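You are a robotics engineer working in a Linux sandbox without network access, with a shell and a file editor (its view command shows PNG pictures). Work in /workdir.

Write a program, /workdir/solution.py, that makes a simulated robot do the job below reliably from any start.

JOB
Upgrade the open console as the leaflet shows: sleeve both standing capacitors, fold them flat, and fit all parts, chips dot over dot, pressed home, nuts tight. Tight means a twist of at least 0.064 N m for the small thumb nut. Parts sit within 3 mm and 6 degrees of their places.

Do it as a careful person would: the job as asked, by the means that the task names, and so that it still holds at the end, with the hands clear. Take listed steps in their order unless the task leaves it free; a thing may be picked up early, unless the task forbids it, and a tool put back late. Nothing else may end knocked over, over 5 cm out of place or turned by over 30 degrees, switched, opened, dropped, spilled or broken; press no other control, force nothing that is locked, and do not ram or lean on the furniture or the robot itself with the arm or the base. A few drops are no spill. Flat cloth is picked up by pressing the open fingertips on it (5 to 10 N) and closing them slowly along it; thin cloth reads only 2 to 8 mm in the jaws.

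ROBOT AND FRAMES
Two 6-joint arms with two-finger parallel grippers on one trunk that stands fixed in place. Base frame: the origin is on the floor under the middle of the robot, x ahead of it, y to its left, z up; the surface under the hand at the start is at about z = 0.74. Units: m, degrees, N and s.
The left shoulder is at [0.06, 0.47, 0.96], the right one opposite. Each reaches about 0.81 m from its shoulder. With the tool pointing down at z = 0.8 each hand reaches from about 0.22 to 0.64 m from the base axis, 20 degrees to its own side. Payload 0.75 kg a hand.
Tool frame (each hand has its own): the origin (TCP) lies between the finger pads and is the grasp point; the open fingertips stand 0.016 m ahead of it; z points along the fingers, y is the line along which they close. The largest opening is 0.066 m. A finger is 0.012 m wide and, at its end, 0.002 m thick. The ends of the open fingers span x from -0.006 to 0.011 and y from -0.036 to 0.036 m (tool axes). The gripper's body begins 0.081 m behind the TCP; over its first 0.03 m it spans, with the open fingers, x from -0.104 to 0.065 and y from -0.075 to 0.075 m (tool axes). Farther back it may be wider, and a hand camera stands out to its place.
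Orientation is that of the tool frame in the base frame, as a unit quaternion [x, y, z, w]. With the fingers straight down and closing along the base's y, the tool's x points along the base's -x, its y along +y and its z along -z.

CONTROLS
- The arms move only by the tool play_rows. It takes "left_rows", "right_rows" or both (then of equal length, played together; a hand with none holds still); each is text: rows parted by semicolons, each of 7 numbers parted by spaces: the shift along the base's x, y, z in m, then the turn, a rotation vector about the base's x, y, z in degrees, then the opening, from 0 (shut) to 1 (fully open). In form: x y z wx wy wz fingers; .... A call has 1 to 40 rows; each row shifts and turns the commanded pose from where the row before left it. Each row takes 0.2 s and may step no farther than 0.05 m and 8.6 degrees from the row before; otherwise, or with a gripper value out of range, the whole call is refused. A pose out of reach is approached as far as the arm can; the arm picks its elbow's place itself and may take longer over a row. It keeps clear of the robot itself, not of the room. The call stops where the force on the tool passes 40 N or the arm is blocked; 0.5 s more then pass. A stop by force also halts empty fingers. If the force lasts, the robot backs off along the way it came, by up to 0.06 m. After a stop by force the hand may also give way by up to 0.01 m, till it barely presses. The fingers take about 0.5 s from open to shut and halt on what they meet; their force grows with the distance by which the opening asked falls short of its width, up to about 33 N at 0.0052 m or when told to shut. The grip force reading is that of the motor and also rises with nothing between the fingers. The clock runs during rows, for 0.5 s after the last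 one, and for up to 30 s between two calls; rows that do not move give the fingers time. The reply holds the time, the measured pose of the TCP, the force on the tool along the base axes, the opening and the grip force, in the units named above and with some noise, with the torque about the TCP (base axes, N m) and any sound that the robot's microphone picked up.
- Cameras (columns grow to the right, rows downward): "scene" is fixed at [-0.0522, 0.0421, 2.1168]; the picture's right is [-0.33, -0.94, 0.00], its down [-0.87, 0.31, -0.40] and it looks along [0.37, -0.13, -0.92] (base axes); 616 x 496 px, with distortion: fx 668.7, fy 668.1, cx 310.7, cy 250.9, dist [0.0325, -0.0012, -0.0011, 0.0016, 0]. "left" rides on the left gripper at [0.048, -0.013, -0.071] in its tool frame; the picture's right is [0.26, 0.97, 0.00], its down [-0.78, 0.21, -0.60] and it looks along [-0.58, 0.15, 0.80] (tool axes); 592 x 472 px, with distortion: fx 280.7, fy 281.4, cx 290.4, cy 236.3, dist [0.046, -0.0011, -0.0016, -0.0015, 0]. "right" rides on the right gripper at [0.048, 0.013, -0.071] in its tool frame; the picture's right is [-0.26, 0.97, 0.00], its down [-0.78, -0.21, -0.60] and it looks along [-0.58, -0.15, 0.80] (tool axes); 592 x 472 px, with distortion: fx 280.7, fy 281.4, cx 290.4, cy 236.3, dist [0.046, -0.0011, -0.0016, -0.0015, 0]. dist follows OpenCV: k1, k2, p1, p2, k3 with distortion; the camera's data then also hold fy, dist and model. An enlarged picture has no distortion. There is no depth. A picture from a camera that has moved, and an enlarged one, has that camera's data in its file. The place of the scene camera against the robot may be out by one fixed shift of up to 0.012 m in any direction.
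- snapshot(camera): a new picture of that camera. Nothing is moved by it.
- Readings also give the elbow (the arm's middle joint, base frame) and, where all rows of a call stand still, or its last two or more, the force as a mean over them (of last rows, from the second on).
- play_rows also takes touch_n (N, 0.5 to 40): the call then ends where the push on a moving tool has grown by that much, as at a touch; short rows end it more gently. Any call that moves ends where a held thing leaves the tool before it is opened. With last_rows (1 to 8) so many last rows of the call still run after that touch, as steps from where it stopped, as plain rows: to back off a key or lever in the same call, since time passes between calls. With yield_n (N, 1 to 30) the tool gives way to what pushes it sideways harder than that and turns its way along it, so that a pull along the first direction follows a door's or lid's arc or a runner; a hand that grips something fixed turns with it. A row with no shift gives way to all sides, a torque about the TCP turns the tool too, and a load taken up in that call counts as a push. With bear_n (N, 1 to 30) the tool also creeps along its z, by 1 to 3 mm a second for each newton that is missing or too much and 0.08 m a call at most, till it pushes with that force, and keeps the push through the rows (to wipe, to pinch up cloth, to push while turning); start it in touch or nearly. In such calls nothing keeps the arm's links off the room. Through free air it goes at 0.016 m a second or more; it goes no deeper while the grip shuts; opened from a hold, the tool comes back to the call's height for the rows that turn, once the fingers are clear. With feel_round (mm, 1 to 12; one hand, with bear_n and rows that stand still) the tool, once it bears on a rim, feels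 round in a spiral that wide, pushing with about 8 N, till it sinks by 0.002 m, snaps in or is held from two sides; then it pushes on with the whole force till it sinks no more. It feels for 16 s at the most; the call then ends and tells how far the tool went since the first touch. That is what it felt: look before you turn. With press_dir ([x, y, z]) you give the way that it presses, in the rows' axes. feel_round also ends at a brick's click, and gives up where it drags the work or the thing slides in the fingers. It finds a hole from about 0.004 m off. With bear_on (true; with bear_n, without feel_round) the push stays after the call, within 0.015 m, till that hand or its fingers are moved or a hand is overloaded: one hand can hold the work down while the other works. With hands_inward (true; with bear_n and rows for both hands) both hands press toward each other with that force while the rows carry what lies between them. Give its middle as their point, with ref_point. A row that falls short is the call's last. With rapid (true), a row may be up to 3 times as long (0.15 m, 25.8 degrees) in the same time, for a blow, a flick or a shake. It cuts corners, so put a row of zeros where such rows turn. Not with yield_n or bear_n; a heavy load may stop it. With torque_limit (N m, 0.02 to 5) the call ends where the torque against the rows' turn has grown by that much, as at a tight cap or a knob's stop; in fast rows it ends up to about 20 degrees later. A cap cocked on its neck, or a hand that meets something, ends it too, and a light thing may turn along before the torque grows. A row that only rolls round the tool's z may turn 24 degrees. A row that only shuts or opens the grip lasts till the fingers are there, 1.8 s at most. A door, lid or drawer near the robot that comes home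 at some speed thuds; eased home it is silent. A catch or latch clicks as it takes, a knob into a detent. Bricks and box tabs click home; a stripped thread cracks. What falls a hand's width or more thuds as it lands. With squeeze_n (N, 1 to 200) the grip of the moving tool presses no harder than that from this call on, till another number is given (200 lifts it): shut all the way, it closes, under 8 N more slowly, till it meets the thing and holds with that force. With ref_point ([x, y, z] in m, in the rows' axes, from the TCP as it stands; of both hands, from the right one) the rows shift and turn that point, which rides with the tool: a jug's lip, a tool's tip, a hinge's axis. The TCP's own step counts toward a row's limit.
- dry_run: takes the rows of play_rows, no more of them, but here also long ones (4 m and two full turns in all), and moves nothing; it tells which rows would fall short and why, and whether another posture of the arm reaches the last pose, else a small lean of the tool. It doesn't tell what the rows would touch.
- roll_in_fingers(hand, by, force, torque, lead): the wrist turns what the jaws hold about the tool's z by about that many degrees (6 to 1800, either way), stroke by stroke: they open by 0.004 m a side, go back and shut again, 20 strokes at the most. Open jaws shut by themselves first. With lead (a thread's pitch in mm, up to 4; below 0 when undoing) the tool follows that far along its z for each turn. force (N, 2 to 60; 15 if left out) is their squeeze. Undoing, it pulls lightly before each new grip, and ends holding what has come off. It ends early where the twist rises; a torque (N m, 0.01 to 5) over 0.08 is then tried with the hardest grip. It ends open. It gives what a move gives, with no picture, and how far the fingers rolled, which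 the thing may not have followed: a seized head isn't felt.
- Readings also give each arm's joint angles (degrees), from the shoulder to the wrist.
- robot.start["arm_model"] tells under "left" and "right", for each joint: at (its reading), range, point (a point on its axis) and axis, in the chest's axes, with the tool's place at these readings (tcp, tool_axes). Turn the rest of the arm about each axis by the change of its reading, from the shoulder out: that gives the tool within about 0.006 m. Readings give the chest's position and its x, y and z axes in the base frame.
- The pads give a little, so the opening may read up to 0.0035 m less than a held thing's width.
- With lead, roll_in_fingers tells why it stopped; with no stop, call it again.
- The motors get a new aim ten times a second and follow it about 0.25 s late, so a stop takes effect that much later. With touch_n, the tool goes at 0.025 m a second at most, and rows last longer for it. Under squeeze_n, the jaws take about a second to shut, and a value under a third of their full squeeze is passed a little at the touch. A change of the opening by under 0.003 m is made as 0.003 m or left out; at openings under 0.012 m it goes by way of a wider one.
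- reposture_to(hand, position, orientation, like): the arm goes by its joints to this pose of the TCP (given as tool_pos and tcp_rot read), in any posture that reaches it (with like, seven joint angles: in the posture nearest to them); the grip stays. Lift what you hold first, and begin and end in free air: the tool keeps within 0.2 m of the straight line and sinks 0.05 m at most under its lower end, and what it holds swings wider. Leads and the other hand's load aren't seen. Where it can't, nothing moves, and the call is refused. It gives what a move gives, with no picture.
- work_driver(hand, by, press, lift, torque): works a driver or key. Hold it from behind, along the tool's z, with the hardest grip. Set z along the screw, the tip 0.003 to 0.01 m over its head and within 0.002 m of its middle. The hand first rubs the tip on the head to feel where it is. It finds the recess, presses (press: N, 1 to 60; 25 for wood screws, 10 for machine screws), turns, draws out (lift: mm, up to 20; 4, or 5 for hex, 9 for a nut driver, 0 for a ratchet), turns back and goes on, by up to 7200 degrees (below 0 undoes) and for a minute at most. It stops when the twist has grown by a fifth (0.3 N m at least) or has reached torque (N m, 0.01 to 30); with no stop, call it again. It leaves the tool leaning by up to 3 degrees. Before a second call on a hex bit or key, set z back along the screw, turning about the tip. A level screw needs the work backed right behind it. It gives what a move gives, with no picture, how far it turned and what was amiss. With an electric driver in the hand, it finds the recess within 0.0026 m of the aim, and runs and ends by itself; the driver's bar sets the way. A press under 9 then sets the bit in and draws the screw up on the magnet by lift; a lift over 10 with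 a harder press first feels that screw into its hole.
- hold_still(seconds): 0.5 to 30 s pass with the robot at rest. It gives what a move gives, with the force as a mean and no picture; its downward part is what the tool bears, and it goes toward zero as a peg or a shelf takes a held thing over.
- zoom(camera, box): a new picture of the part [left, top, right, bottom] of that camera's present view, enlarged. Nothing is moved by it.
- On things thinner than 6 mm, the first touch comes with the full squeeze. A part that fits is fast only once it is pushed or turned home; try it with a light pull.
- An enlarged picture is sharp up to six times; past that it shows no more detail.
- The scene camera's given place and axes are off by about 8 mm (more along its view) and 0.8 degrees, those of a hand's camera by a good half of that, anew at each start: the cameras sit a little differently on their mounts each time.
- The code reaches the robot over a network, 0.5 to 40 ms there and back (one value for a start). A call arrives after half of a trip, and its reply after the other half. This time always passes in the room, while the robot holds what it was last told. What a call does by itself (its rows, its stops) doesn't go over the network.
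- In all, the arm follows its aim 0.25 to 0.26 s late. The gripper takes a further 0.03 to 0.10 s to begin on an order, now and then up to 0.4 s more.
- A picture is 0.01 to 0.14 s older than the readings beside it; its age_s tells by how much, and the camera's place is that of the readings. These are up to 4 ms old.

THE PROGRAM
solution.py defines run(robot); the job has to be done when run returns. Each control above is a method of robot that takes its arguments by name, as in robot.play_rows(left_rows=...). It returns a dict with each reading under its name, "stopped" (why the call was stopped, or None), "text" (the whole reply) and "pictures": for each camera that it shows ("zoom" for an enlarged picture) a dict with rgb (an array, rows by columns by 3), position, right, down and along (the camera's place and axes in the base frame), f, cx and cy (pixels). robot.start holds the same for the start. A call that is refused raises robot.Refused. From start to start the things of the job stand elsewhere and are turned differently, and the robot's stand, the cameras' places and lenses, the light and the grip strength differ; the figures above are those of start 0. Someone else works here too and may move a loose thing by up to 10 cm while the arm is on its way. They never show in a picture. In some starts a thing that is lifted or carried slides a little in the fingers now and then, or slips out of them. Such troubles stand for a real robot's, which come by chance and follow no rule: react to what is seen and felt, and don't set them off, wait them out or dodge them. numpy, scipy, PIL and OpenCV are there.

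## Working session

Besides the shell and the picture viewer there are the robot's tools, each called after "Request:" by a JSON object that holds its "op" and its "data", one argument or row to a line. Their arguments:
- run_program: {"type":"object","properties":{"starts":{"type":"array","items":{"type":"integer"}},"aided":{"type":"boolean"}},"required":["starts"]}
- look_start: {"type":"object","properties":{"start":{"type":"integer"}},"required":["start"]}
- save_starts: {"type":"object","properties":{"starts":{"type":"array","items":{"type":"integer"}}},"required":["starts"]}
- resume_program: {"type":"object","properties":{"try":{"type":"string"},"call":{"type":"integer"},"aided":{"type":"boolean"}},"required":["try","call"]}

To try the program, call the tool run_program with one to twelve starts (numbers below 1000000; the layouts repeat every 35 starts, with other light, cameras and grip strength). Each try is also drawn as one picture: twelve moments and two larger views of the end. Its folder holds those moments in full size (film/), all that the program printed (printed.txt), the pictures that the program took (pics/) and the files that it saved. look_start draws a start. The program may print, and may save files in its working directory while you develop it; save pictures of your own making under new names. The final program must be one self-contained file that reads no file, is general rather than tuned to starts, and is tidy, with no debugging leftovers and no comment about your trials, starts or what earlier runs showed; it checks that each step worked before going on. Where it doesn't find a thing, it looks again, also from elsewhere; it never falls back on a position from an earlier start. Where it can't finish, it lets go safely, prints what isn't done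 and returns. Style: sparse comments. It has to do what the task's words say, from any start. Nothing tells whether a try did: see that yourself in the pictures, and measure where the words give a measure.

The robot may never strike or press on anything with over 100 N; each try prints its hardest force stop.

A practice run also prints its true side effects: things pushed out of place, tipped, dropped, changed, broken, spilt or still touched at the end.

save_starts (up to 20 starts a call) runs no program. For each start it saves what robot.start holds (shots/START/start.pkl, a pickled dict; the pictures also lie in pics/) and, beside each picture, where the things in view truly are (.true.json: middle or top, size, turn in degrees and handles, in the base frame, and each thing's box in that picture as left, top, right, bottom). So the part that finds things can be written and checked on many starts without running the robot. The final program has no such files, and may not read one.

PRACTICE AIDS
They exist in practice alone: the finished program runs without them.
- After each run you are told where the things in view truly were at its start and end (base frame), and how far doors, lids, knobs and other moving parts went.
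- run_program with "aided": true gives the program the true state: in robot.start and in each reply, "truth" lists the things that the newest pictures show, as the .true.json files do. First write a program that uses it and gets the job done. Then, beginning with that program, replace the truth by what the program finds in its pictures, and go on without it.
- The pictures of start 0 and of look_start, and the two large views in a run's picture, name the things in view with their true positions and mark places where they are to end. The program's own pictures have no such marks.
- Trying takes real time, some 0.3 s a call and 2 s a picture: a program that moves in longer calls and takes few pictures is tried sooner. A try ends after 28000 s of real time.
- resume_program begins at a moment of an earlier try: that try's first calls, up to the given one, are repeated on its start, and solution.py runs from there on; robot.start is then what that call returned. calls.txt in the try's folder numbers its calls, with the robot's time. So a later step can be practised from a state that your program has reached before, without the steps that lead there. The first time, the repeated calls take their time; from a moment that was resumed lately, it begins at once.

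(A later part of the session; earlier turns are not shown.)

```bash
cd /workdir; cat src/i_hands.py src/j_job.py
```

```text
from h_plan import *


# ---------------------------------------------------------------- picking and placing

def about_tips(M):
    return shift(TIP_MIDDLE) @ M @ shift(-TIP_MIDDLE)


SLIDES = [about_tips(pose(rot(EY, turn * DEG), (x, 0, z))) for turn in (-20, -10, 0, 10, 20) for x in (-3, 0, 3) for z in (-3, 0, 3, 6)]


def leans(part):
    ups = np.array([(rest @ like)[2, :3] for rest in part.kind.rests for like in part.kind.likes])
    return part.kind in (CARD, JACK) or angle(ups, part.pose[2, :3]).min() > 4 * DEG


def descend(arm, M, rises, tolerance=0.7):
    """Comes down to M by way of the given heights, trimming the aim at each; returns the last miss."""
    for rise in rises:
        goal = shift(0, 0, rise) @ M
        for _ in range(3):
            arm.line(goal, learn=0.0)
            miss = arm.tips - apply(goal, TIP_MIDDLE)
            spy.log('descend', rise, miss)  #dev
            if norm(miss[:2]) < tolerance + 0.12 * max(rise, 0) or rise < 2:
                break
        if rise > 2:
            arm.correct(0.55, rest=0)
    return miss


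def feel_in(arm, tool_at, start, rest, sways=2):
    """Lowers the tool till it bears, and feels round if that is above rest; tool_at gives its pose for a height."""
    def height():
        return arm.tips[2] - apply(tool_at(0), TIP_MIDDLE)[2]

    descend(arm, tool_at(start - 2.5), (2.5,), 0.2)
    aim, pushed, tries = start, 0.0, 0
    while height() > rest - 4 and aim > rest - 12:
        before = height()
        if pushed < 3.8:
            step = 2 if before > start - 8 or before < rest + 4 or pushed else 4
            aim -= step
            arm.line(tool_at(aim), learn=None if pushed or before < rest + 3 else 0.0)
            fall = before - height()
            pushed = 0.0 if fall > 0.6 * step and (not pushed or fall > 2) else max(pushed + step - fall, 0)
            spy.log('feel', aim, arm.tips - apply(tool_at(0), TIP_MIDDLE), pushed, arm.force[2])  #dev
        elif before < rest + 1.4 or tries == sways:
            break
        else:
            tries += 1
            arm.correct(1.0, height=0)
            arm.sway(1 + tries)
            pushed = max(pushed - before + height(), 0)
            spy.log('sway', tries, aim, arm.tips - apply(tool_at(0), TIP_MIDDLE))  #dev
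    return height()


def see_held(arm, view):
    """Measures how the load sits in the fingers, also where it has slid."""
    shape, matcher = arm.load.kind.shape, Matcher(view, 0.35 * view.f / 90)

    def fitted(held, anchor, loose):
        prior = carried(stiffness((loose, 0.3, 0.8 * loose), (1, 4 * loose, 1.5)), shift(-TIP_MIDDLE) @ anchor)
        M = matcher.match(shape, arm.tool @ held, 2, False)[1]
        return fit_edges(shape, view, M, 0.8 * view.f / 90, prior, arm.tool @ anchor)

    if arm.gap < 2.5:
        raise Trouble(f'the {arm.load.kind.name} has slipped out')
    fit = fitted(arm.held, arm.taken, 1)
    if fit.score < 0.8:
        slid = max((S @ arm.held for S in SLIDES), key=lambda held: matcher.match(shape, arm.tool @ held, 2, False)[0])
        other = fitted(slid, slid, 2)
        if other.score > max(fit.score + 0.08, 0.4):
            spy.log('slid', fit.score, other.score, untwist(shift(-TIP_MIDDLE) @ inv(arm.tool) @ other.pose @ inv(arm.taken) @ shift(TIP_MIDDLE)) / [1, 1, 1, DEG, DEG, DEG])  #dev
            fit, arm.taken = other, inv(arm.tool) @ other.pose
    spy.log('held', fit.score, fit.seen, untwist(shift(-TIP_MIDDLE) @ inv(arm.tool) @ fit.pose @ inv(arm.taken) @ shift(TIP_MIDDLE)) / [1, 1, 1, DEG, DEG, DEG], arm.gap)  #dev
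    if fit.score > 0.35:
        arm.held = inv(arm.tool) @ fit.pose
    return fit


class Hands(Eyes):
    """Takes loose parts up and puts them down; doubted is a part that has to be looked at again."""

    def __init__(self, robot):
        super().__init__(robot)
        self.barred, self.doubted = [], None

    def confirm(self, arm, part):
        """Makes sure from close by that a part lies as it is thought to."""
        kind, point, tilt = part.kind, self.ground(part.middle), 4 if leans(part) else 1.2
        view = arm.look_at(part.middle, 2 * kind.radius + 44)
        fit = track(kind.shape, view, part.pose, 9, about_middle(kind, part.pose, (6, 6, 1.2), (tilt, tilt, 4)), (-6, 0, 6), grain=0.4)
        sight = Sight(self, view, point)
        own = sight.judge(kind, fit.pose)
        rivals = [p for p in sight.parts(self.kinds(), point, 12, self.terrain(bare=True)) if overlap(p, own) > 0.3]
        beaten = any(p.worth > 1.15 * own.worth + 20 for p in rivals) or dot_shows(view, kind, fit.pose) is False
        spy.log('confirm', kind.name, fit.score, untwist(inv(part.pose) @ fit.pose) / [1, 1, 1, DEG, DEG, DEG], 'own', own.worth, own.likeness, [(p.kind.name, round(p.worth)) for p in rivals], beaten); spy.show(view, 'confirm', (kind.shape, fit.pose))  #dev
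        if (own.likeness < 0.1 and fit.score < 0.62) or (beaten and part.studied < 2):
            raise Trouble(f'the {kind.name} does not lie as it seemed to')
        part.pose = fit.pose

    def pick(self, part, move):
        arm, kind = move.arm, part.kind
        self.clear_for(arm)
        self.doubted, part.pose = part, part.pose @ move.like
        arm.opening = min(move.width + 26, JAWS)
        travel(arm, arm.solve(shift(0, 0, 30) @ part.pose @ move.hold), self.terrain())
        self.confirm(arm, part)
        rise = np.clip(part.top + 7 - apply(part.pose @ move.hold, TIP_MIDDLE)[2], 9, 24)
        arm.line(shift(0, 0, rise) @ part.pose @ move.hold)
        view = arm.look_at(part.middle, 2 * kind.radius + 10)
        fit = track(kind.shape, view, part.pose, 3, about_middle(kind, part.pose, (2, 2, 0.8), (1, 1, 2)), grain=0.4)
        spy.log('refit', kind.name, fit.score, untwist(inv(part.pose) @ fit.pose) / [1, 1, 1, DEG, DEG, DEG]); spy.show(view, 'refit', (kind.shape, fit.pose))  #dev
        if fit.score < 0.2 and part.studied < 2:
            raise Trouble(f'the {kind.name} has gone')
        part.pose, arm.opening = fit.pose, move.openings[0]
        grasp = part.pose @ move.hold
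        self.barred.append((arm.side, grasp))
        room = self.terrain([part]).tip_room(grasp[None], arm.opening)[0]
        depth = -max(room, 0) - 1.5 if room < 1.3 else 0
        miss = descend(arm, grasp, (rise - 3, 3, depth), 0.25 * (arm.opening - move.width))
        if miss[2] > 1.2 - depth:
            arm.line(shift(0, 0, depth - min(miss[2], 3)) @ grasp, learn=None)
        spy.log('at grasp', room, arm.tips - apply(grasp, TIP_MIDDLE))  #dev
        held = inv(arm.tool) @ part.pose
        middle, across = apply(held, kind.middle), held[:3, move.axis] * np.sign(held[1, move.axis])
        arm.held = arm.taken = shift(middle * [1, 0, 1]) @ pose(swing(across, EY)) @ shift(-middle) @ held
        arm.grip(0, kind.squeeze, 5)
        spy.log('gripped', arm.gap, move.width, arm.reply[arm.side + '_gripper_force'])  #dev
        if abs(arm.gap - move.width + 0.4) > 2.6:
            if arm.gap < 1.5 and sum(apart(tool, grasp)[0] < 30 for _, tool in self.barred) > 1:
                self.phantoms.append(part)
            arm.grip(move.openings[0])
            raise Trouble(f'the {kind.name} was not caught')
        arm.load, self.doubted = part, None
        self.forget(part)
        arm.rise(28)

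    def hover(self, arm, M):
        """Carries the load to a pose in the air and sees how it sits in the fingers."""
        kind = arm.load.kind
        travel(arm, arm.solve(M @ inv(arm.held)), self.terrain(), apply(arm.held, lattice(kind.outer.min(0), kind.outer.max(0), 12)))
        view = arm.look_at(apply(arm.tool @ arm.held, kind.middle), 2 * kind.radius + 16)
        fit = see_held(arm, view)
        spy.show(view, 'held', (kind.shape, fit.pose))  #dev
        return fit

    def let_go(self, arm, opening):
        part, arm.load = arm.load, None
        part.pose, self.doubted = arm.tool @ arm.held, part
        arm.relax()
        arm.grip(opening, rest=4)
        arm.rise(np.clip(part.top + 14 - arm.tips[2], 18, 36))
        arm.grip(opening + 22)
        return part

    def set_down(self, arm, target, opening):
        self.hover(arm, shift(0, 0, 24) @ target)
        descend(arm, target @ inv(arm.held), (10, 3, -1.5), 2)
        part = self.let_go(arm, opening)
        sure = part.kind not in CHIPS or part.dotted
        laid = Part(part.kind, shift((part.middle - apply(target, part.kind.middle)) * [1, 1, 0]) @ target, part.worth, 0.6 if sure else 0.3)
        laid.dotted, self.doubted = part.dotted, None
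        self.clues = [c for c in self.clues if overlap(c, laid) < 0.2] + [laid]
        self.sort_clues()

    def move_aside(self, part):
        move = plan(self, part, None, self.barred)
        self.pick(part, move)
        self.set_down(move.arm, move.target, move.openings[1])

    def hand_at(self, point, across, tilts=range(-32, 33, 8), gap=0.0):
        """The arm and the pose that best bring the fingertips to a point, closing along a level line."""
        R = np.array([rot(np.cross(across, EZ), tilt * DEG) @ rot(across, lean * DEG) @ np.c_[np.cross(EZ, y), y, -EZ]
                      for y in (across, -across) for tilt in tilts for lean in range(-40, 41, 8)])
        tools, land = poses(R, point - R @ TIP_MIDDLE), self.terrain()
        costs = np.array([hand_cost(arm, tools, land, gap, lean_cost=1.5) + 0.1 * effort(np.nan_to_num(arm.solve(tools)), arm.goal)
                          for arm in self.arms])
        if not np.isfinite(costs.min()):
            raise Trouble('out of reach')
        side, k = np.unravel_index(np.argmin(costs), costs.shape)
        self.clear_for(self.arms[side])
        return self.arms[side], tools[k]

    def recover(self):
        """Brings the hands up and empty after a mishap, and looks at what it may have changed."""
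        jolted = any(arm.adrift for arm in self.arms)
        for arm in self.arms:
            if arm.load and arm.gap < 2.5:
                self.doubted, arm.load = Part(arm.load.kind, arm.tool @ arm.held), None
                self.sort_clues()
            if self.terrain().tip_room(arm.tool[None], arm.gap, True)[0] < 24 + 20 * bool(arm.load):
                arm.opening = 0 if arm.load else arm.gap + 4
                arm.relax()
                arm.rise(36)
            if arm.load:
                self.set_down(arm, place_for_load(self, arm), arm.gap + 8)
        if jolted:
            self.check_console()
        part, self.doubted = self.doubted, None
        if part:
            self.recheck(part)
from i_hands import *


# ---------------------------------------------------------------- the job

# Heights over its seat: where a part first meets the console, where it stops unforced, and below which it is in.
ENTRIES = {SLEEVE: (30, 0, 12), SPACER: (19, 0, 9), CARD: (9, 1, 3.2), NUT: (6, 4, 5.4), LID: (9, 1, 4.5), SINK: (17, 0, 6),
           JACK: (7, 1, 3.5), GUIDE: (15, 0, 7), **dict.fromkeys(CHIPS, (4, 1, 3.1))}
SNAPPING = (*CHIPS, CARD, LID, JACK)
RESTS_ON = {CARD: SPACER, NUT: CARD, GRAPHICS: CARD}
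STROKE, NUT_RUN, TIGHT = 150 * DEG, 1300 * DEG, 0.15


class Job(Hands):
    def __init__(self, robot):
        super().__init__(robot)
        self.seated, self.troubled, self.searches, self.console_goal = {}, False, 0, None

    def locate(self, kind):
        """The likeliest loose part of a kind; if there is none, searches once more and returns None."""
        for _ in range(8):
            part = max((p for p in self.loose if p.kind is kind), key=lambda p: p.likeness, default=None)
            if part is None:
                break
            unsure = kind in CHIPS and part.pose[2, 2] > 0.7 and not part.dotted
            if part.studied > 1 or (part.likeness > (0.55, 0.3)[part.studied] and not unsure):
                return part
            self.study(part)
        self.searches += 1
        card = next((p for p in self.loose if p.kind is CARD), None)
        if self.searches > 7:
            raise Hopeless(f'no {kind.name} was found')
        if self.searches == 2 and card:
            place = card.middle
            self.move_aside(card)
            self.scan([place], 220, 70)
        else:
            self.phantoms = self.phantoms if self.searches < 5 else []
            self.search(kind, self.searches - 1 - bool(card and self.searches > 2))

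    def see_both(self, arm, seat):
        """Measures the load and the console in one picture; returns the load's shift from its seat."""
        kind = arm.load.kind
        middle = apply(seat, kind.middle)
        view = arm.look_at(apply(self.console, middle), 130)
        held = see_held(arm, view)
        board = self.see_console(view, [(kind.shape, held.pose)], middle)
        spy.show(view, 'both', (self.board(), board.pose if board else self.console), (kind.shape, held.pose))  #dev
        if board is None:
            arm.adrift = True
            raise Trouble('the console is not where it was')
        return apply(inv(self.console) @ arm.tool @ arm.held, kind.middle) - middle

    def offer(self, arm, seat, aside):
        """Lines the load up over its seat and lowers it in; returns the height at which it stays."""
        kind = arm.load.kind
        entry, rest, inside = ENTRIES[kind]

        def tool_at(height):
            return self.console @ shift(*aside, height) @ seat @ inv(arm.held)

        if self.hover(arm, self.console @ shift(0, 0, entry + 16) @ seat).score < 0.25:
            raise Trouble(f'the {kind.name} has turned in the fingers')
        for height in (entry + 9, entry + 5):
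            self.see_both(arm, seat)
            if self.terrain().tip_room(tool_at(rest)[None], arm.gap)[0] < -2.5:
                raise Trouble(f'the {kind.name} has slid too far')
            arm.line(tool_at(height))
        left = feel_in(arm, tool_at, entry + 2.5, rest)
        spy.log('left', kind.name, left)  #dev
        if kind is NUT and left < inside + 0.5:
            arm.relax()
            arm.roll(arm.solve(shift(0, 0, -2) @ arm.tool), STROKE)
            arm.relax()
            arm.rise(5)
        elif left > inside or kind in SNAPPING:
            return left
        off = self.see_both(arm, seat)
        spy.log('seen at', off)  #dev
        return off[2] if norm(off[:2]) < 2.5 else entry

    def place(self, n):
        """Brings a part to the seat of step n, or at least a move nearer to it."""
        kind, at = STEPS[n]
        part = self.locate(kind)
        if part is None:
            return
        move = plan(self, part, None if kind in CHIPS and not part.dotted and part.studied < 3 else self.console @ shift(at), self.barred)
        arm, seat = move.arm, inv(self.console) @ move.target
        self.pick(part, move)
        if not move.final:
            return self.set_down(arm, move.target, move.openings[1])
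        if kind is NUT:
            q = arm.solve(move.target @ NUT.likes @ inv(arm.held))
            seat = seat @ NUT.likes[np.argmin(np.where(arm.reaches(q), np.abs(q[:, 5] + 0.85 * STROKE), 9))]
        entry, _, inside = ENTRIES[kind]
        arm.heard = []
        for attempt in range(5):
            left = self.offer(arm, seat, self.random.normal(0, 0.5, 2) * (attempt > 1))
            if left < inside or (kind in SNAPPING and 'snap' in arm.heard):
                break
            arm.relax()
            arm.rise(max(entry + 12 - left, 8))
        else:
            raise Trouble(f'the {kind.name} does not go in')
        part.seat, self.seated[n] = shift(at), part
        self.fitted.append(part)
        try:
            if kind in SNAPPING:
                arm.grip(0, 200)
                part.fast = press(arm, (10, 18, 24))
        finally:
            self.let_go(arm, move.openings[1])
            self.doubted, part.pose = None, self.console @ part.seat
        if not part.fast and kind is not NUT:
            part.fast = self.in_place(n, arm) and kind not in SNAPPING

    def in_place(self, n, arm=None):
        """Tells whether the part of step n is in its seat; if not, it counts as loose again."""
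        part = self.seated[n]
        kind, middle = part.kind, apply(part.seat, part.kind.middle)
        self.fitted.remove(part)
        try:
            for attempt in range(3):
                point, size = apply(self.console, middle), kind.radius + 100
                view = arm.look_at(point, size) if arm and not attempt else self.look_down(point, 170, size, whim=0.25 * attempt)
                if view is None:
                    continue
                self.see_console(view, [(kind.shape, self.console @ part.seat)], middle)
                M = self.console @ part.seat
                fit = track(kind.shape, view, shift(0, 0, 2 * (kind is NUT)) @ M, 4, about_middle(kind, M, (3, 3, 1.2), 2), grain=0.4)
                off = apply(fit.pose, kind.middle) - apply(M, kind.middle)
                spy.log('in place', kind.name, fit.score, off, apart(fit.pose, M)[1] / DEG); spy.show(view, 'seat', (self.board(), self.console), (kind.shape, fit.pose))  #dev
                if fit.score > 0.45 and norm(off[:2]) < 2.2 and off[2] < (5 if kind in (NUT, SLEEVE) else 2.8):
                    return True
        finally:
            self.fitted.append(part)
        self.fitted.remove(self.seated.pop(n))
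        self.recheck(Part(kind, self.console @ part.seat))
        return False

    def press_top(self, n):
        """Presses a part home with the shut fingertips."""
        part = self.seated[n]
        spot = apply(part.seat, [0, 0, part.kind.outer[:, 2].max()])
        arm, M = self.hand_at(apply(self.console, spot) + EZ, self.console[:3, int(part.kind in (LID, JACK))])
        R = M[:3, :3]
        tip = TIP_MIDDLE + 4.5 * np.clip(-R[2, 0] / 0.06, -1, 1) * EX

        def tool_at(height):
            return pose(R, apply(self.console, spot + height * EZ) - R @ tip)

        arm.opening, arm.heard = 34, []
        travel(arm, arm.solve(tool_at(24)), self.terrain())
        self.see_console(arm.look_at(apply(self.console, spot), 120), near=spot)
        arm.grip(0, 200)
        descend(arm, tool_at(0), (10,), 1)
        feel_in(arm, tool_at, 5, 0, 0)
        part.fast, part.presses = press(arm, (12, 20, 27 + 3 * min(part.presses, 1))), part.presses + 1
        arm.relax()
        arm.rise(24)
        arm.grip(45)
        part.fast = part.fast or (self.in_place(n, arm) and part.presses > 2)

    def tighten(self, n):
        """Runs a nut down its stud stroke by stroke, at last slowly and with the hardest grip."""
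        nut = self.seated[n]
        foot = nut.seat[:3, 3]
        arm, M = self.hand_at(apply(self.console, foot + 5 * EZ), self.console[:3, 0])
        R = arm.tool_at(np.r_[arm.solve(M)[:5], -STROKE])[:3, :3]

        def tool_at(height):
            return pose(R, apply(self.console, foot + height * EZ) - R @ [1, 0, TIP])

        arm.opening = 26
        travel(arm, arm.solve(tool_at(28)), self.terrain())
        self.see_console(arm.look_at(apply(self.console, foot), 110), near=foot)
        descend(arm, tool_at(5), (14,))
        try:
            while not nut.fast:
                slowly = nut.turned > NUT_RUN
                descend(arm, tool_at(5), (3, 0))
                arm.grip(0, 200 if slowly else 15, 4)
                spy.log('stroke', nut.turned / DEG, apply(inv(self.console) @ arm.tool, [0, 0, TIP]) - foot, arm.gap)  #dev
                if abs(arm.gap - 13) > 2.2 or nut.turned > 3 * NUT_RUN:
                    break
                q = arm.solve(tool_at(5))
                for to in np.linspace(-STROKE, STROKE, 26)[1:] if slowly else [STROKE]:
                    arm.roll(q, to, rest=3 if slowly else 1)
                    if slowly and arm.twist() > TIGHT and arm.twist(True) > TIGHT - 0.02:
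                        nut.fast = True
                        break
                nut.turned += 2 * STROKE
                if not nut.fast:
                    arm.grip(26)
                    arm.roll(arm.solve(tool_at(8)), -STROKE)
                    arm.correct(0.6)
                    view = arm.look_at(apply(self.console, foot), 100)
                    self.see_console(view, near=foot)
                    spy.show(view, 'nut', (self.board(), self.console))  #dev
        finally:
            arm.grip(24, rest=3)
        arm.relax()
        arm.rise(26)
        if not nut.fast and self.in_place(n, arm):
            nut.turned = min(nut.turned, 2 * NUT_RUN)

    def fit(self, n):
        if n not in self.seated:
            self.place(n)
        elif STEPS[n][0] is NUT:
            self.tighten(n)
        elif STEPS[n][0] in SNAPPING:
            self.press_top(n)
        else:
            part = self.seated[n]
            part.fast = self.in_place(n)
        return self.done(n)

    def fold(self, k):
        """Pushes a sleeved capacitor over along its arc with the shut fingers."""
        sleeve = self.seated[k]

        def pivot(degrees):
            return pose(rot(EX, degrees * DEG), (*CAPACITORS[k], CAP_PIVOT))

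        def tool_at(degrees, clear):
            return pose(R, apply(self.console @ pivot(degrees), [0, 4.3 + clear, 18]) - R @ TIP_MIDDLE)

        middle = apply(pivot(45), [0, 5, 18])
        arm, M = self.hand_at(apply(self.console, middle), self.console[:3, 1])
        R, arm.opening = M[:3, :3], 30
        travel(arm, arm.solve(shift(0, 0, 30) @ tool_at(0, 13)), self.terrain())
        self.see_console(arm.look_at(apply(self.console, middle), 130), near=middle)
        arm.opening = 0
        descend(arm, tool_at(0, 13), (14, 0), 1.5)
        arm.through(arm.solve(np.array([tool_at(a, 2 - a / 45) for a in range(0, 91, 6)])), learn=None)
        arm.line(tool_at(90, -5), learn=None)
        spy.log('folded', arm.tips - apply(tool_at(90, 0), TIP_MIDDLE), arm.force, arm.heard)  #dev
        arm.line(tool_at(90, 34), learn=None)
        self.folded[k], sleeve.seat = True, pivot(90) @ shift(0, 0, 2)
        arm.grip(50)
        view = arm.look_at(apply(self.console, middle), 110)
        self.see_console(view, near=middle)
        fits = [track(SLEEVE.shape, view, self.console @ pivot(a) @ shift(0, 0, 2), 1.5, stiffness((1, 1, 2.5), 1), grain=0.4) for a in (90, 75, 60, 40, 20, 0)]
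        spy.log('fold', np.array([f.score for f in fits]), untwist(inv(self.console @ sleeve.seat) @ fits[0].pose)); spy.show(view, 'fold', (self.board(), self.console), (SLEEVE.shape, fits[0].pose))  #dev
        if fits[0].score < max(0.4, *[f.score - 0.03 for f in fits]):
            self.folded[k], sleeve.seat = False, pivot(0) @ shift(0, 0, 2)
        self.set_console(self.console, middle)
        return self.folded[k]

    def farthest_seat(self, M):
        shoulders = np.array([arm.chain.shoulder for arm in self.arms])
        return max(norm((apply(M, at) - shoulders)[:, :2]).min() + 65 * (kind is NUT) for kind, at in STEPS)

    def draw_console(self):
        """Draws the console a little nearer by its video socket where a seat is at the end of the arms' reach."""
        if self.farthest_seat(self.console) < 680:
            return True
        if self.console_goal is None:
            steps = [shift(x, y, 0) for x in range(-32, 1, 2) for y in range(-24, 25, 2) if np.hypot(x, y) < 34.5]
            self.console_goal = min(steps, key=lambda S: max(self.farthest_seat(S @ self.console), 672) + 0.05 * norm(S[:3, 3])) @ self.console
        way = (self.console_goal - self.console)[:3, 3] * [1, 1, 0]
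        if norm(way) < 5:
            return True
        for part in self.loose:
            if np.any(np.all(np.abs(apply(inv(self.console_goal) @ part.pose, part.kind.skin)[:, :2]) < [140, 96], 1)):
                self.move_aside(part)
                return False
        spot = np.array([25, -4, PCB + 1])
        arm, M = self.hand_at(apply(self.console, spot), self.console[:3, 1], (0,), 30)
        arm.opening = 30
        travel(arm, arm.solve(shift(0, 0, 30) @ M), self.terrain())
        self.see_console(arm.look_at(apply(self.console, spot), 130), near=spot)
        M = shift(apply(self.console, spot) - apply(M, TIP_MIDDLE)) @ M
        descend(arm, M, (12, 4, -1))
        try:
            arm.grip(0, 200, 4)
            spy.log('drag', way, arm.gap, arm.tips - apply(M, TIP_MIDDLE))  #dev
            if abs(arm.gap - 19) < 3:
                arm.line(shift(way) @ M, 4, learn=None)
                spy.log('dragged', arm.tips - apply(M, TIP_MIDDLE), arm.force)  #dev
                arm.relax()
                self.set_console(shift((arm.tips - apply(M, TIP_MIDDLE)) * [1, 1, 0]) @ self.console)
        finally:
            arm.grip(30, rest=3)
        arm.rise(34)
        if self.see_console(arm.look_at(apply(self.console, spot), 130)) is None:
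            self.check_console()
        return False

    def persist(self, step, *args, attempts=18):
        """Repeats a step till it tells that it is done."""
        self.barred, self.searches = [], 0
        for _ in range(attempts):
            try:
                if self.troubled:
                    self.recover()
                self.troubled = False
                if step(*args):
                    return True
            except Exception as trouble:
                spy.log('TROUBLE', trouble) if isinstance(trouble, Trouble) else spy.crash()  #dev
                if not isinstance(trouble, Trouble) and _ > 2: self.troubled = True; break  #dev
                self.troubled = True
                if isinstance(trouble, Hopeless):
                    break
        return False

    def done(self, n):
        return n in self.seated and self.seated[n].fast

    def work(self):
        self.prepare()
        self.survey()
        self.persist(self.draw_console, attempts=8)
        for n, (kind, _) in enumerate(STEPS):
            if all(self.done(m) for m, (other, _) in enumerate(STEPS) if other is RESTS_ON.get(kind)):
                self.persist(self.fit, n)
                spy.log('STEP', n, kind.name, self.done(n))  #dev
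            for k in (0, 1) if n == 1 else ():
                if self.done(k):
                    self.persist(self.fold, k, attempts=4)
        for n, (kind, _) in enumerate(STEPS):
            if kind in (SINK, GUIDE) and self.done(n):
                self.seated[n].fast = False
                self.persist(self.fit, n)

    def withdraw(self):
        for arm in self.arms:
            self.park(arm)
        return True

    def left_to_do(self):
        return ([f'fit the {kind.name}' for n, (kind, _) in enumerate(STEPS) if not self.done(n)]
                + ['fold a capacitor' for folded in self.folded if not folded])


def press(arm, forces):
    """Pushes down ever harder till something snaps home."""
    arm.relax()
    for force in forces:
        if 'snap' not in arm.heard:
            arm.push([[0, 0, -force]], rest=3)
            spy.log('press', force, arm.tips - apply(arm.tool_at(arm.goal), TIP_MIDDLE), arm.force, arm.heard)  #dev
    return 'snap' in arm.heard


def run(robot):
    robot = spy.start(robot)  #dev
    job = Job(robot)
    try:
        job.work()
    except Exception as error:
        print('Stopped:', error)
        spy.crash()  #dev
        job.troubled = True
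    job.persist(job.withdraw, attempts=4)
    undone = job.left_to_do()
    print('Not done: ' + ', '.join(undone) if undone else 'The console is upgraded.')
    spy.log('END', undone, spy.cpu())  #dev
```

```bash
cd /workdir; cat src/d_arm.py src/e_room.py
```

```text
from c_models import *


# ---------------------------------------------------------------- kinematics
# Joint vector: heading, shoulder, elbow, forearm roll, wrist pitch, hand roll.

def spin(axis, a):
    R = np.zeros(np.shape(a) + (3, 3))
    j, k = (axis + 1) % 3, (axis + 2) % 3
    R[..., axis, axis] = 1
    R[..., j, j] = R[..., k, k] = np.cos(a)
    R[..., k, j], R[..., j, k] = np.sin(a), -np.sin(a)
    return R


class Chain:
    """The arm as its motors read it."""

    def __init__(self, start, side):
        model = start['arm_model'][side]
        at = np.array(model['point']) * 1000
        self.shoulder = at[1] + np.array(start['chest position']) * 1000
        self.upper, self.fore = norm(at[3] - at[1]), norm(at[5] - at[3])
        self.hand = norm(np.array(model['tcp']) * 1000 - at[5])
        self.sign = np.sign(model['axis'][0][2])
        outward = rot(EZ, self.sign * model['at'][0] * DEG) @ EX
        self.lean = np.arctan2((at[3] - at[1]) @ outward, (at[3] - at[1])[2]) - model['at'][1] * DEG

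    def frames(self, q):
        """Tool pose, and each joint's axis and a point on it."""
        heading = spin(2, q[0])
        elbow = self.shoulder + heading @ spin(1, q[1] + self.lean)[:, 2] * self.upper
        fore = heading @ spin(1, q[1] + q[2])
        wrist = elbow + fore[:, 2] * self.fore
        rolled = fore @ spin(2, q[3])
        R = rolled @ spin(1, q[4]) @ spin(2, q[5])
        axes = np.array([EZ, heading[:, 1], heading[:, 1], fore[:, 2], rolled[:, 1], R[:, 2]])
        points = np.array([self.shoulder, self.shoulder, elbow, wrist, wrist, wrist])
        return pose(R, wrist + R[:, 2] * self.hand), axes, points

    def tool(self, q):
        return self.frames(q)[0]

    def jacobian(self, q):
        M, axes, points = self.frames(q)
        return np.r_[np.cross(axes, M[:3, 3] - points).T, axes.T]

    def joints(self, M):
        """Joint angles for one tool pose or many; NaN where it is too far."""
        w = M[..., :3, 3] - self.hand * M[..., :3, 2] - self.shoulder
        r, d = norm(w[..., :2]), norm(w)
        c = (self.upper ** 2 + d * d - self.fore ** 2) / (2 * self.upper * d)
        a = np.arctan2(r, w[..., 2]) - np.arccos(np.where(np.abs(c) < 1, c, np.nan))
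        b = np.arctan2(r - self.upper * np.sin(a), w[..., 2] - self.upper * np.cos(a))
        heading = np.arctan2(w[..., 1], w[..., 0])
        W = np.swapaxes(spin(2, heading) @ spin(1, b), -1, -2) @ M[..., :3, :3]
        return np.stack([heading, a - self.lean, b - a + self.lean, np.arctan2(W[..., 1, 2], W[..., 0, 2]),
                         np.arccos(np.clip(W[..., 2, 2], -1, 1)), np.arctan2(W[..., 2, 1], -W[..., 2, 0])], -1)

    def lead(self, q, slack):
        """The command that holds the joints at q, each at a share (-1 to 1) of its friction."""
        M, axes, points = self.frames(q)
        upper, fore, hand = np.diff([*points[1:4], M[:3, 3]], axis=0) @ [np.cos(q[0]), np.sin(q[0]), 0] / 300
        wrist = 0.28 * axes[3:5] @ np.cross(EZ, M[:3, 2])
        sag = np.array([0, -upper - 0.68 * fore - 0.36 * hand, -0.4 * fore - 0.1 * hand, *wrist, 0]) * DEG
        return q + sag + slack * (FRICTION + np.abs(sag) * [0, 0.46, 0.1, 0, 0, 0])

    def read(self, reply, side):
        """Joint angles that agree best with all the readings of a reply."""
        angles = np.array(reply[side + '_joint angles'])[[0, 1, 3, 4, 5, 6]] * DEG
        q = angles * [self.sign, 1, 1, self.sign, 1, self.sign]
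        M, axes, points = self.frames(q)
        R = Rotation.from_quat(reply[side + '_tcp_rot']).as_matrix()
        elbow = np.cross(axes, points[2] - points).T * (np.arange(6) < 2)
        J = np.r_[self.jacobian(q), elbow, np.eye(6)]
        miss = np.r_[np.array(reply[side + '_tool_pos']) * 1000 - M[:3, 3], rotvec(R @ M[:3, :3].T),
                     np.array(reply[side + '_elbow']) * 1000 - points[2], np.zeros(6)]
        w = 1 / np.repeat([0.08, 0.06 * DEG, 0.1, 0.05 * DEG], [3, 3, 3, 6])
        return q + np.linalg.lstsq(J * w[:, None], miss * w, rcond=None)[0]


LOWEST = np.array([-100, -60, 34, -115, 14, -165]) * DEG
HIGHEST = np.array([100, 66, 150, 115, 118, 165]) * DEG
FRICTION = np.array([0.1, 0.47, 0.27, 0.06, 0.1, 0.09]) * DEG
GIVE = np.array([0.4, 0.21, 0.18, 0.9, 0.9, 2.0]) * DEG / 1000
JAWS = 66.0


class Trouble(Exception):
    """A step that did not go as planned."""


class Hopeless(Trouble):
    """A step that is not worth another try."""


class Arm:
    """One arm: moves it in spite of friction, and learns from pictures where it truly is."""

    def __init__(self, robot, side):
        self.robot, self.side = robot, side
        self.chain = Chain(robot.start, side)
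        self.offsets, self.base, self.sightings, self.heard = np.zeros(6), np.eye(4), [], []
        self.note(robot.start)
        self.mount = inv(self.chain.tool(self.q)) @ camera_pose(robot.start['pictures'][side])
        self.opening, self.load = JAWS, None
        self.lose_aim()

    def note(self, reply):
        self.reply, self.q = reply, self.chain.read(reply, self.side)
        self.gap = reply[self.side + '_finger_gap'] * 1000
        self.force, self.torque = np.array(reply[self.side + '_force']), np.array(reply[self.side + '_ft_torque'])
        self.heard += sounds(reply)

    def lose_aim(self):
        self.goal, self.trim, self.slack = self.q.copy(), np.zeros(6), np.zeros(6)
        self.aim, self.adrift = self.command(), True

    def tool_at(self, q):
        return self.base @ self.chain.tool(q + self.offsets)

    @property
    def tool(self):
        return self.tool_at(self.q)

    @property
    def tips(self):
        return apply(self.tool, TIP_MIDDLE)

    def solve(self, M):
        return self.chain.joints(inv(self.base) @ M) - self.offsets

    def reaches(self, q, spare=0.0):
        return np.all((q > LOWEST + spare) & (q < HIGHEST - spare), -1)

    def repose(self, q):
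        """Goes to a pose in free air in a way that makes the commanded pose known."""
        M = self.chain.tool(self.chain.lead(q, 0))
        like = np.insert(q * [self.chain.sign, 1, 1, self.chain.sign, 1, self.chain.sign], 2, 0) / DEG
        try:
            self.note(self.robot.reposture_to(hand=self.side, position=list(M[:3, 3] / 1000), like=list(like),
                                              orientation=list(Rotation.from_matrix(M[:3, :3]).as_quat())))
        except self.robot.Refused:
            return
        self.lose_aim()
        if not self.reply['stopped']:
            self.aim, self.adrift = M, False

    def send(self, aims, pace=1.0, rest=0, **options):
        """Plays rows through the commanded poses; pace is the share of the longest allowed row."""
        rows = []
        for M in aims:
            move, turn = M[:3, 3] - self.aim[:3, 3], rotvec(M[:3, :3] @ self.aim[:3, :3].T) / DEG
            n = int(max(norm(move) / 49, norm(turn) / 8.5) / pace) + 1
            rows += [np.r_[move / 1000, turn] / n] * n
            self.aim = M
        rows += [np.zeros(6)] * rest
        for first in range(0, len(rows), 40):
            text = ';'.join(' '.join(f'{v:.6f}' for v in (*row, np.clip(self.opening / JAWS, 0, 1))) for row in rows[first:first + 40])
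            self.note(self.robot.play_rows(**{self.side + '_rows': text}, **options))
            if self.reply['stopped'] or 'out of reach' in self.reply['text']:
                self.lose_aim()
                raise Trouble(self.reply['stopped'] or 'out of reach')

    def through(self, qs, pace=1.0, rest=1, learn=1.0):
        """Moves through joint poses, leading each joint by its friction; learn is the weight on a miss in height."""
        aims, far = [], np.max(np.abs(qs[-1] - self.goal)) > 6 * DEG
        self.trim *= np.clip(1.2 - np.max(np.abs(qs[-1] - self.goal)) / (20 * DEG), 0, 1)
        for q in qs:
            way = np.clip((q - self.goal) / (0.12 * DEG), -1, 1)
            self.slack = self.slack + np.abs(way) * (np.sign(way) - self.slack)
            self.goal = q
            aims.append(self.command())
        self.send(aims, pace, rest)
        if learn is not None:
            self.correct(0.8 if far else 0.55, learn)

    def tip_jacobian(self):
        J = self.chain.jacobian(self.q)
        J[:3] += np.cross(J[3:].T, TIP * self.chain.tool(self.q)[:3, 2]).T
        return J

    def correct(self, gain, height=1.0, rest=1.0):
        """Trims the command against what the fingertips miss of their goal, mostly with the wrist."""
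        J = self.tip_jacobian()
        miss = np.clip(J @ (self.goal - self.q), -5, 5) * [rest, rest, height, rest, rest, rest]
        ready = (np.array([0.12, 0.3, 0.1, 0.5, 0.5, 0.5]) * DEG) ** 2
        tolerance = np.diag(np.array([0.25, 0.25, 1.2, 0.4 * DEG, 0.4 * DEG, 0.3 * DEG]) ** 2)
        self.trim = np.clip(self.trim + gain * ready * (J.T @ np.linalg.solve(J * ready @ J.T + tolerance, miss)),
                            -2 * DEG, 2 * DEG)

    def command(self, extra=0.0):
        return self.chain.tool(self.chain.lead(self.goal, self.slack) + self.trim + extra)

    def sway(self, radius):
        """Circles the fingertips twice, by the joints that have little friction."""
        turns = np.linspace(0, 4 * np.pi, 21)[1:]
        offsets = np.array([np.cos(turns), np.sin(turns)]) * radius * np.sin(turns / 4)
        J, ready = self.tip_jacobian()[:2], np.array([0.15, 0, 0, 1, 1, 0])
        self.send([self.command(step) for step in ready * (np.linalg.solve(J * ready @ J.T, offsets).T @ J)], rest=1)

    def relax(self):
        """Takes off any push without moving."""
        self.goal, self.slack = self.q.copy(), np.zeros(6)
        self.send([self.command()], rest=1)

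    def line(self, M, step=12.0, **how):
        """Moves the tool along a straight line."""
        here = self.tool_at(self.goal)
        far, turn = apart(here, M)
        n = int(max(far / step, turn / (6 * DEG))) + 1
        qs = self.solve(np.array([blend(here, M, (k + 1) / n) for k in range(n)]))
        if not np.all(self.reaches(qs, -3.5 * DEG)):
            raise Trouble('out of reach')
        self.through(qs, **how)

    def rise(self, height):
        goal = shift(0, 0, height) @ self.tool
        if self.reaches(self.solve(goal), -3 * DEG):
            self.line(goal, learn=None)
        else:
            self.through([self.q + np.array([0, -1, 0, 0, 1, 0]) * height / 480], learn=None)

    def roll(self, q, to, pace=2.7, rest=1, **options):
        """Holds the arm at q and rolls the hand, which shakes the friction off the other joints."""
        turn = to - self.goal[5]
        n = int(abs(turn) / (8.5 * pace * DEG)) + 1
        self.goal, self.slack = np.r_[q[:5], self.goal[5]], np.zeros(6)
        aims = [self.command() @ pose(rot(EZ, turn * k / n)) for k in range(n + 1)]
        self.goal[5] = to
        self.send(aims, pace + 0.01, rest, **options)

    def twist(self, anew=False):
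        """The torque with which the hand turns clockwise about the fingers."""
        if anew:
            self.send([], rest=4)
        spy.log('twist', self.q[5] / DEG, -self.torque @ self.chain.tool(self.q)[:3, 2], (self.goal - self.q)[5] / DEG, self.gap)  #dev
        return -self.torque @ self.chain.tool(self.q)[:3, 2]

    def grip(self, opening, squeeze=None, rest=2):
        self.opening = float(np.clip(opening, 0, JAWS))
        self.send([], rest=rest, **({'squeeze_n': squeeze} if squeeze else {}))

    def push(self, forces, rest=2):
        """Pushes with the fingertips at their goal, by each of the forces in turn."""
        M, axes, points = self.chain.frames(self.goal)
        levers = np.cross(axes, apply(M, TIP_MIDDLE) - points) @ self.base[:3, :3].T
        torques = np.reshape(forces, (-1, 3)) @ levers.T
        self.slack = np.where(np.abs(torques[-1]) > 300, np.sign(torques[-1]), self.slack)
        self.send([self.command(GIVE * torque) for torque in torques], 0.25, rest)

    def look(self, box=(0, 0, 592, 472), settle=True):
        if settle:
            self.note(self.robot.hold_still(seconds=0.5))
        reply = self.robot.zoom(camera=self.side, box=[int(round(v)) for v in box])
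        self.heard += sounds(reply)
        view = View(reply['pictures']['zoom'], self.tool @ self.mount)
        block_fingers(view, self.mount, self.gap)
        spy.keep(view, self)  #dev
        return view

    def look_at(self, point, size, settle=True):
        """An enlarged picture that is about size wide at the point."""
        lens = self.robot.start['pictures'][self.side]
        height, width = lens['rgb'].shape[:2]
        c = apply(inv(self.tool @ self.mount), point)
        u = c[:2] / max(c[2], 1) * lens['f'] + [lens['cx'], lens['cy']]
        share = np.clip(size * lens['f'] / max(c[2], 1) / height, 1 / 6, 1)
        extent = share * np.array([width, height])
        corner = np.clip(u - extent / 2, 0, [width, height] - extent)
        return self.look(np.r_[corner, corner + extent], settle)

    def find_mount(self):
        """Measures where the camera sits on the hand from the outline of the fingers."""
        shots = []
        for opening in (22, JAWS):
            self.grip(opening)
            view = self.look(settle=False)
            view.blocked[:] = 0
            view.camera = self.mount
            shots.append((FingerOutline(self.gap), view))
        steps = np.stack(np.meshgrid(*[np.arange(-24, 24.1, 1.5)] * 3), -1).reshape(-1, 3)
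        score = -0.001 * norm(steps)
        for outline, view in shots:
            matcher = Matcher(view, 5)
            P, along, out, tone = (v[::3] for v in outline.edges(None)[:4])
            n = project_edges(view, inv(self.mount), P, along, out)[2]
            for point, way in zip(P, n):
                score += matcher.support(view.project(point + steps), way, -1) / len(P)
        best = None
        for k in np.argsort(-score)[[0, 5, 20]]:
            M = shift(steps[k])
            for reach in (12, 6):
                prior, scores = stiffness(6, 0.5), []
                for outline, view in shots:
                    fit = fit_edges(outline, view, M, reach, prior, M if scores else shift(steps[k]))
                    M, prior = fit.pose, prior + fit.info
                    scores.append(fit.score)
            if best is None or sum(scores) > best[0]:
                best = sum(scores), M
        spy.log('mount', best[0], (inv(best[1]) @ self.mount)[:3, 3])  #dev
        if best[0] > 1.2:
            self.mount = inv(best[1]) @ self.mount
        return best[0] > 1.2

    def learn(self, tool, info):
        """Takes in a true tool pose, with its information in the tool's axes, for the present readings."""
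        self.sightings.append((self.q, tool, info))
        prior = np.r_[np.array([1.2, 0.7, 0.9, 3, 2, 3]) * DEG, 60, 60, 1.5, np.array([0.15, 0.15, 10]) * DEG] ** -2
        about = shift(450, 0, 750)
        x = np.r_[self.offsets, untwist(inv(about) @ self.base @ about)]
        for _ in range(4):
            A, b = np.diag(prior), -prior * x
            for q, true, weight in self.sightings:
                M = self.tool_at(q)
                back = np.kron(np.eye(2), M[:3, :3].T)
                moved = np.eye(6)
                moved[:3, 3:] = np.cross(np.eye(3), M[:3, 3] - about[:3, 3]).T
                turned = np.kron(np.eye(2), self.base[:3, :3]) @ self.chain.jacobian(q + self.offsets)
                J, miss = back @ np.c_[turned, moved], untwist(inv(M) @ true)
                weight = weight / (1 + (miss @ weight @ miss / 40 if len(self.sightings) > 3 else 0))
                A, b = A + J.T @ weight @ J, b + J.T @ weight @ miss
            x = x + np.linalg.solve(A, b)
            self.offsets, self.base = x[:6], about @ twist(x[6:]) @ inv(about)


def sounds(reply):
    return re.findall(r'\w+', ' '.join(re.findall(r'^heard: (.*)', reply['text'], re.M)))


def camera_pose(picture):
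    u, _, v = np.linalg.svd(np.array([picture['right'], picture['down'], picture['along']]).T)
    return pose(u @ v, np.array(picture['position']) * 1000)


def carried(info, X):
    """The information on a pose M, restated for the pose M X."""
    A = np.kron(np.eye(2), X[:3, :3])
    A[:3, 3:] = np.cross(X[:3, 3], X[:3, :3].T).T
    return A.T @ info @ A
from d_arm import *


# ---------------------------------------------------------------- room for the hand

def finger_points(levels, step):
    rings = []
    for z in levels:
        d = TIP - z
        lo, hi = (-2 - 0.364 * d, 0.09 * d, z), (8.8 + 0.2 * d + 0.5 * max(d - 50, 0), min(2 + 0.44 * d, 32), z)
        P = lattice(lo, hi, step)
        rings.append(P[np.any((P <= lo)[:, :2] | (P >= hi)[:, :2], 1)])
    return np.concatenate(rings)


FINGER_END = finger_points((16, 13, 9, 5, 0, -5, -10, -16), 3.2)
FINGER_ROOT = finger_points((-24, -34, -44, -56, -70), 11)
HAND_BODY = np.concatenate([lattice((-38, -75, -111), (38, 75, -79), 16), lattice((-106, -24, -140), (-45, 24, -93), 16),
                            lattice((38, -28, -95), (62, 28, -66), 16), lattice((-42, -42, -240), (42, 42, -130), 45)])


class Terrain:
    """Heights over the table, on a grid of one millimetre."""

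    ORIGIN, SIZE = np.array([100, -760]), (850, 1460)

    def __init__(self, level):
        self.fine = np.full(self.SIZE, level, np.float32) if np.isscalar(level) else level.copy()
        self._wide = None

    def raise_to(self, points, height):
        hull = cv2.convexHull(np.round((points[:, :2] - self.ORIGIN)[:, ::-1]).astype(np.int32))
        (x0, y0), (x1, y1) = np.maximum(hull.min((0, 1)), 0), np.maximum(hull.max((0, 1)) + 1, 0)
        patch = self.fine[y0:y1, x0:x1]
        if patch.size:
            np.maximum(patch, cv2.fillConvexPoly(np.zeros_like(patch), hull - [x0, y0], float(height)), out=patch)
        self._wide = None

    def add(self, pieces, M):
        for p in pieces:
            if not p.flat:
                P = apply(M, p.points)
                self.raise_to(P, P[:, 2].max())

    def height(self, P, wide=False):
        if wide and self._wide is None:
            self._wide = cv2.dilate(self.fine, np.ones((17, 17), np.uint8))
        i = np.clip((P[..., 0] - self.ORIGIN[0] + 0.5).astype(int), 0, self.SIZE[0] - 1)
        j = np.clip((P[..., 1] - self.ORIGIN[1] + 0.5).astype(int), 0, self.SIZE[1] - 1)
        return (self._wide if wide else self.fine)[i, j]

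    def over(self, tools, points, wide):
        """How high above the terrain the lowest of the points stands, for each tool pose."""
        lowest, points = np.zeros(len(tools)), np.c_[points, np.ones(len(points))].astype(np.float32)
        for k in range(0, len(tools), 200):
            P = points @ np.swapaxes(tools[k:k + 200, :3], 1, 2).astype(np.float32)
            lowest[k:k + 200] = np.min(P[..., 2] - self.height(P, wide), 1)
        return lowest

    def body_room(self, tools, gap):
        return self.over(tools, np.concatenate([HAND_BODY] + both_fingers(FINGER_ROOT, gap)), True)

    def tip_room(self, tools, gap, wide=False):
        return self.over(tools, np.concatenate(both_fingers(FINGER_END[::3 if wide else 1], gap)), wide)

    def room(self, tools, gap, load=None):
        room = np.minimum(self.body_room(tools, gap), self.tip_room(tools, gap, True))
        return room if load is None else np.minimum(room, self.over(tools, load, True))


def poses(R, p):
    M = np.zeros((len(R), 4, 4))
    M[:, :3, :3], M[:, :3, 3], M[:, 3, 3] = R, p, 1
    return M


def hand_turns(leans, headings=12, rolls=18):
    """Orientations of a hand that points down, or leans by one of the given angles."""
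    out = [rot([np.cos(a), np.sin(a), 0], lean * DEG) @ spin(2, np.arange(rolls) * 2 * np.pi / rolls) @ rot(EY, np.pi)
           for lean in leans for a in np.arange(headings if lean else 1) * 2 * np.pi / headings]
    return np.concatenate(out)


def effort(q, since):
    return np.max(np.abs(q - since) * [1.5, 1.5, 1, 1, 1, 1], -1)


def travel(arm, q, terrain, load=None):
    """Moves by the joints to q, over everything in between."""
    up, home = np.array([0, -1, 0, 0, 1, 0]), np.array([0, -8, 100, 0, 85, 0]) * DEG

    def leg(a, b, step):
        return np.linspace(a, b, int(np.max(np.abs(b - a)) / (step * DEG)) + 2)[1:]

    def room(qs, land=terrain):
        return land.room(np.array([arm.tool_at(x) for x in qs]), max(arm.gap, arm.opening), load)

    def rows(a, b):
        tools = [arm.chain.tool(x) for x in [a, *leg(a, b, 3)]]
        steps = np.array([apart(A, B) for A, B in zip(tools, tools[1:])]) / [46, 8 * DEG]
        return np.linspace(a, b, int(steps.max() * len(steps)) + 2)[1:]

    if not arm.reaches(q, -3.5 * DEG):
        raise Trouble('out of reach')
    if arm.adrift and room([arm.q])[0] > 22:
        arm.repose(arm.q)
    ends = room([arm.goal, q])
    short = effort(q, arm.goal) < 12 * DEG
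    needs = min(ends[0] - 2, 10), min(ends.min() - 2, 12) if short else 24, min(ends[1] - 2, 10)
    lands = terrain, terrain if short else Terrain(np.maximum(terrain.fine, FLOOR + 16)), terrain
    best = np.inf, None
    for draw_in, lift in itertools.product((0, 0.3, 0.7), np.array([0, 2.5, 5, 8, 12, 17, 24]) * DEG):
        a, b = (np.clip(x + lift * up, np.minimum(LOWEST, x), np.maximum(HIGHEST, x)) for x in (arm.goal, q))
        c, d = (x + draw_in * (home - x) * [0, 1, 1, 0, 1, 0] for x in (a, b))
        stops = arm.goal, a, c, d, b, q
        legs = [(x, y, k) for x, y, k in zip(stops, stops[1:], (0, 1, 1, 1, 2)) if np.any(x != y)]
        lack = sum(np.clip(needs[k] - room(leg(x, y, 2), lands[k]), 0, 40).sum() for x, y, k in legs)
        if lack < best[0]:
            best = lack, legs
        if lack == 0:
            break
    spy.log('tight travel', best[0], ends) if best[0] else None  #dev
    if best[0] > 400:
        raise Trouble('no free way for the arm')
    ways = [rows(x, y) for x, y, _ in best[1]]
    arm.through([x for way in ways for x in (*way, way[-1])] or [q])


def viewpoints(arm, point, distance, terrain, load=None, pixel=(0.0, -0.42)):
    """Joint poses that show the point clear of the fingers, and how far from straight down each looks."""
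    R = hand_turns((0, 10, 20, 30, 42))
    ray = arm.mount[:3, :3] @ unit(np.r_[pixel, 1])
    tools = poses(R, point - R @ (arm.mount[:3, 3] + distance * ray))
    q = arm.solve(tools)
    good = np.flatnonzero(arm.reaches(q, 2 * DEG) & (np.abs(q[:, 3]) < 70 * DEG))
    good = good[terrain.room(tools[good], JAWS, load) > 14] if len(good) else good
    return q[good], R[good] @ ray
```

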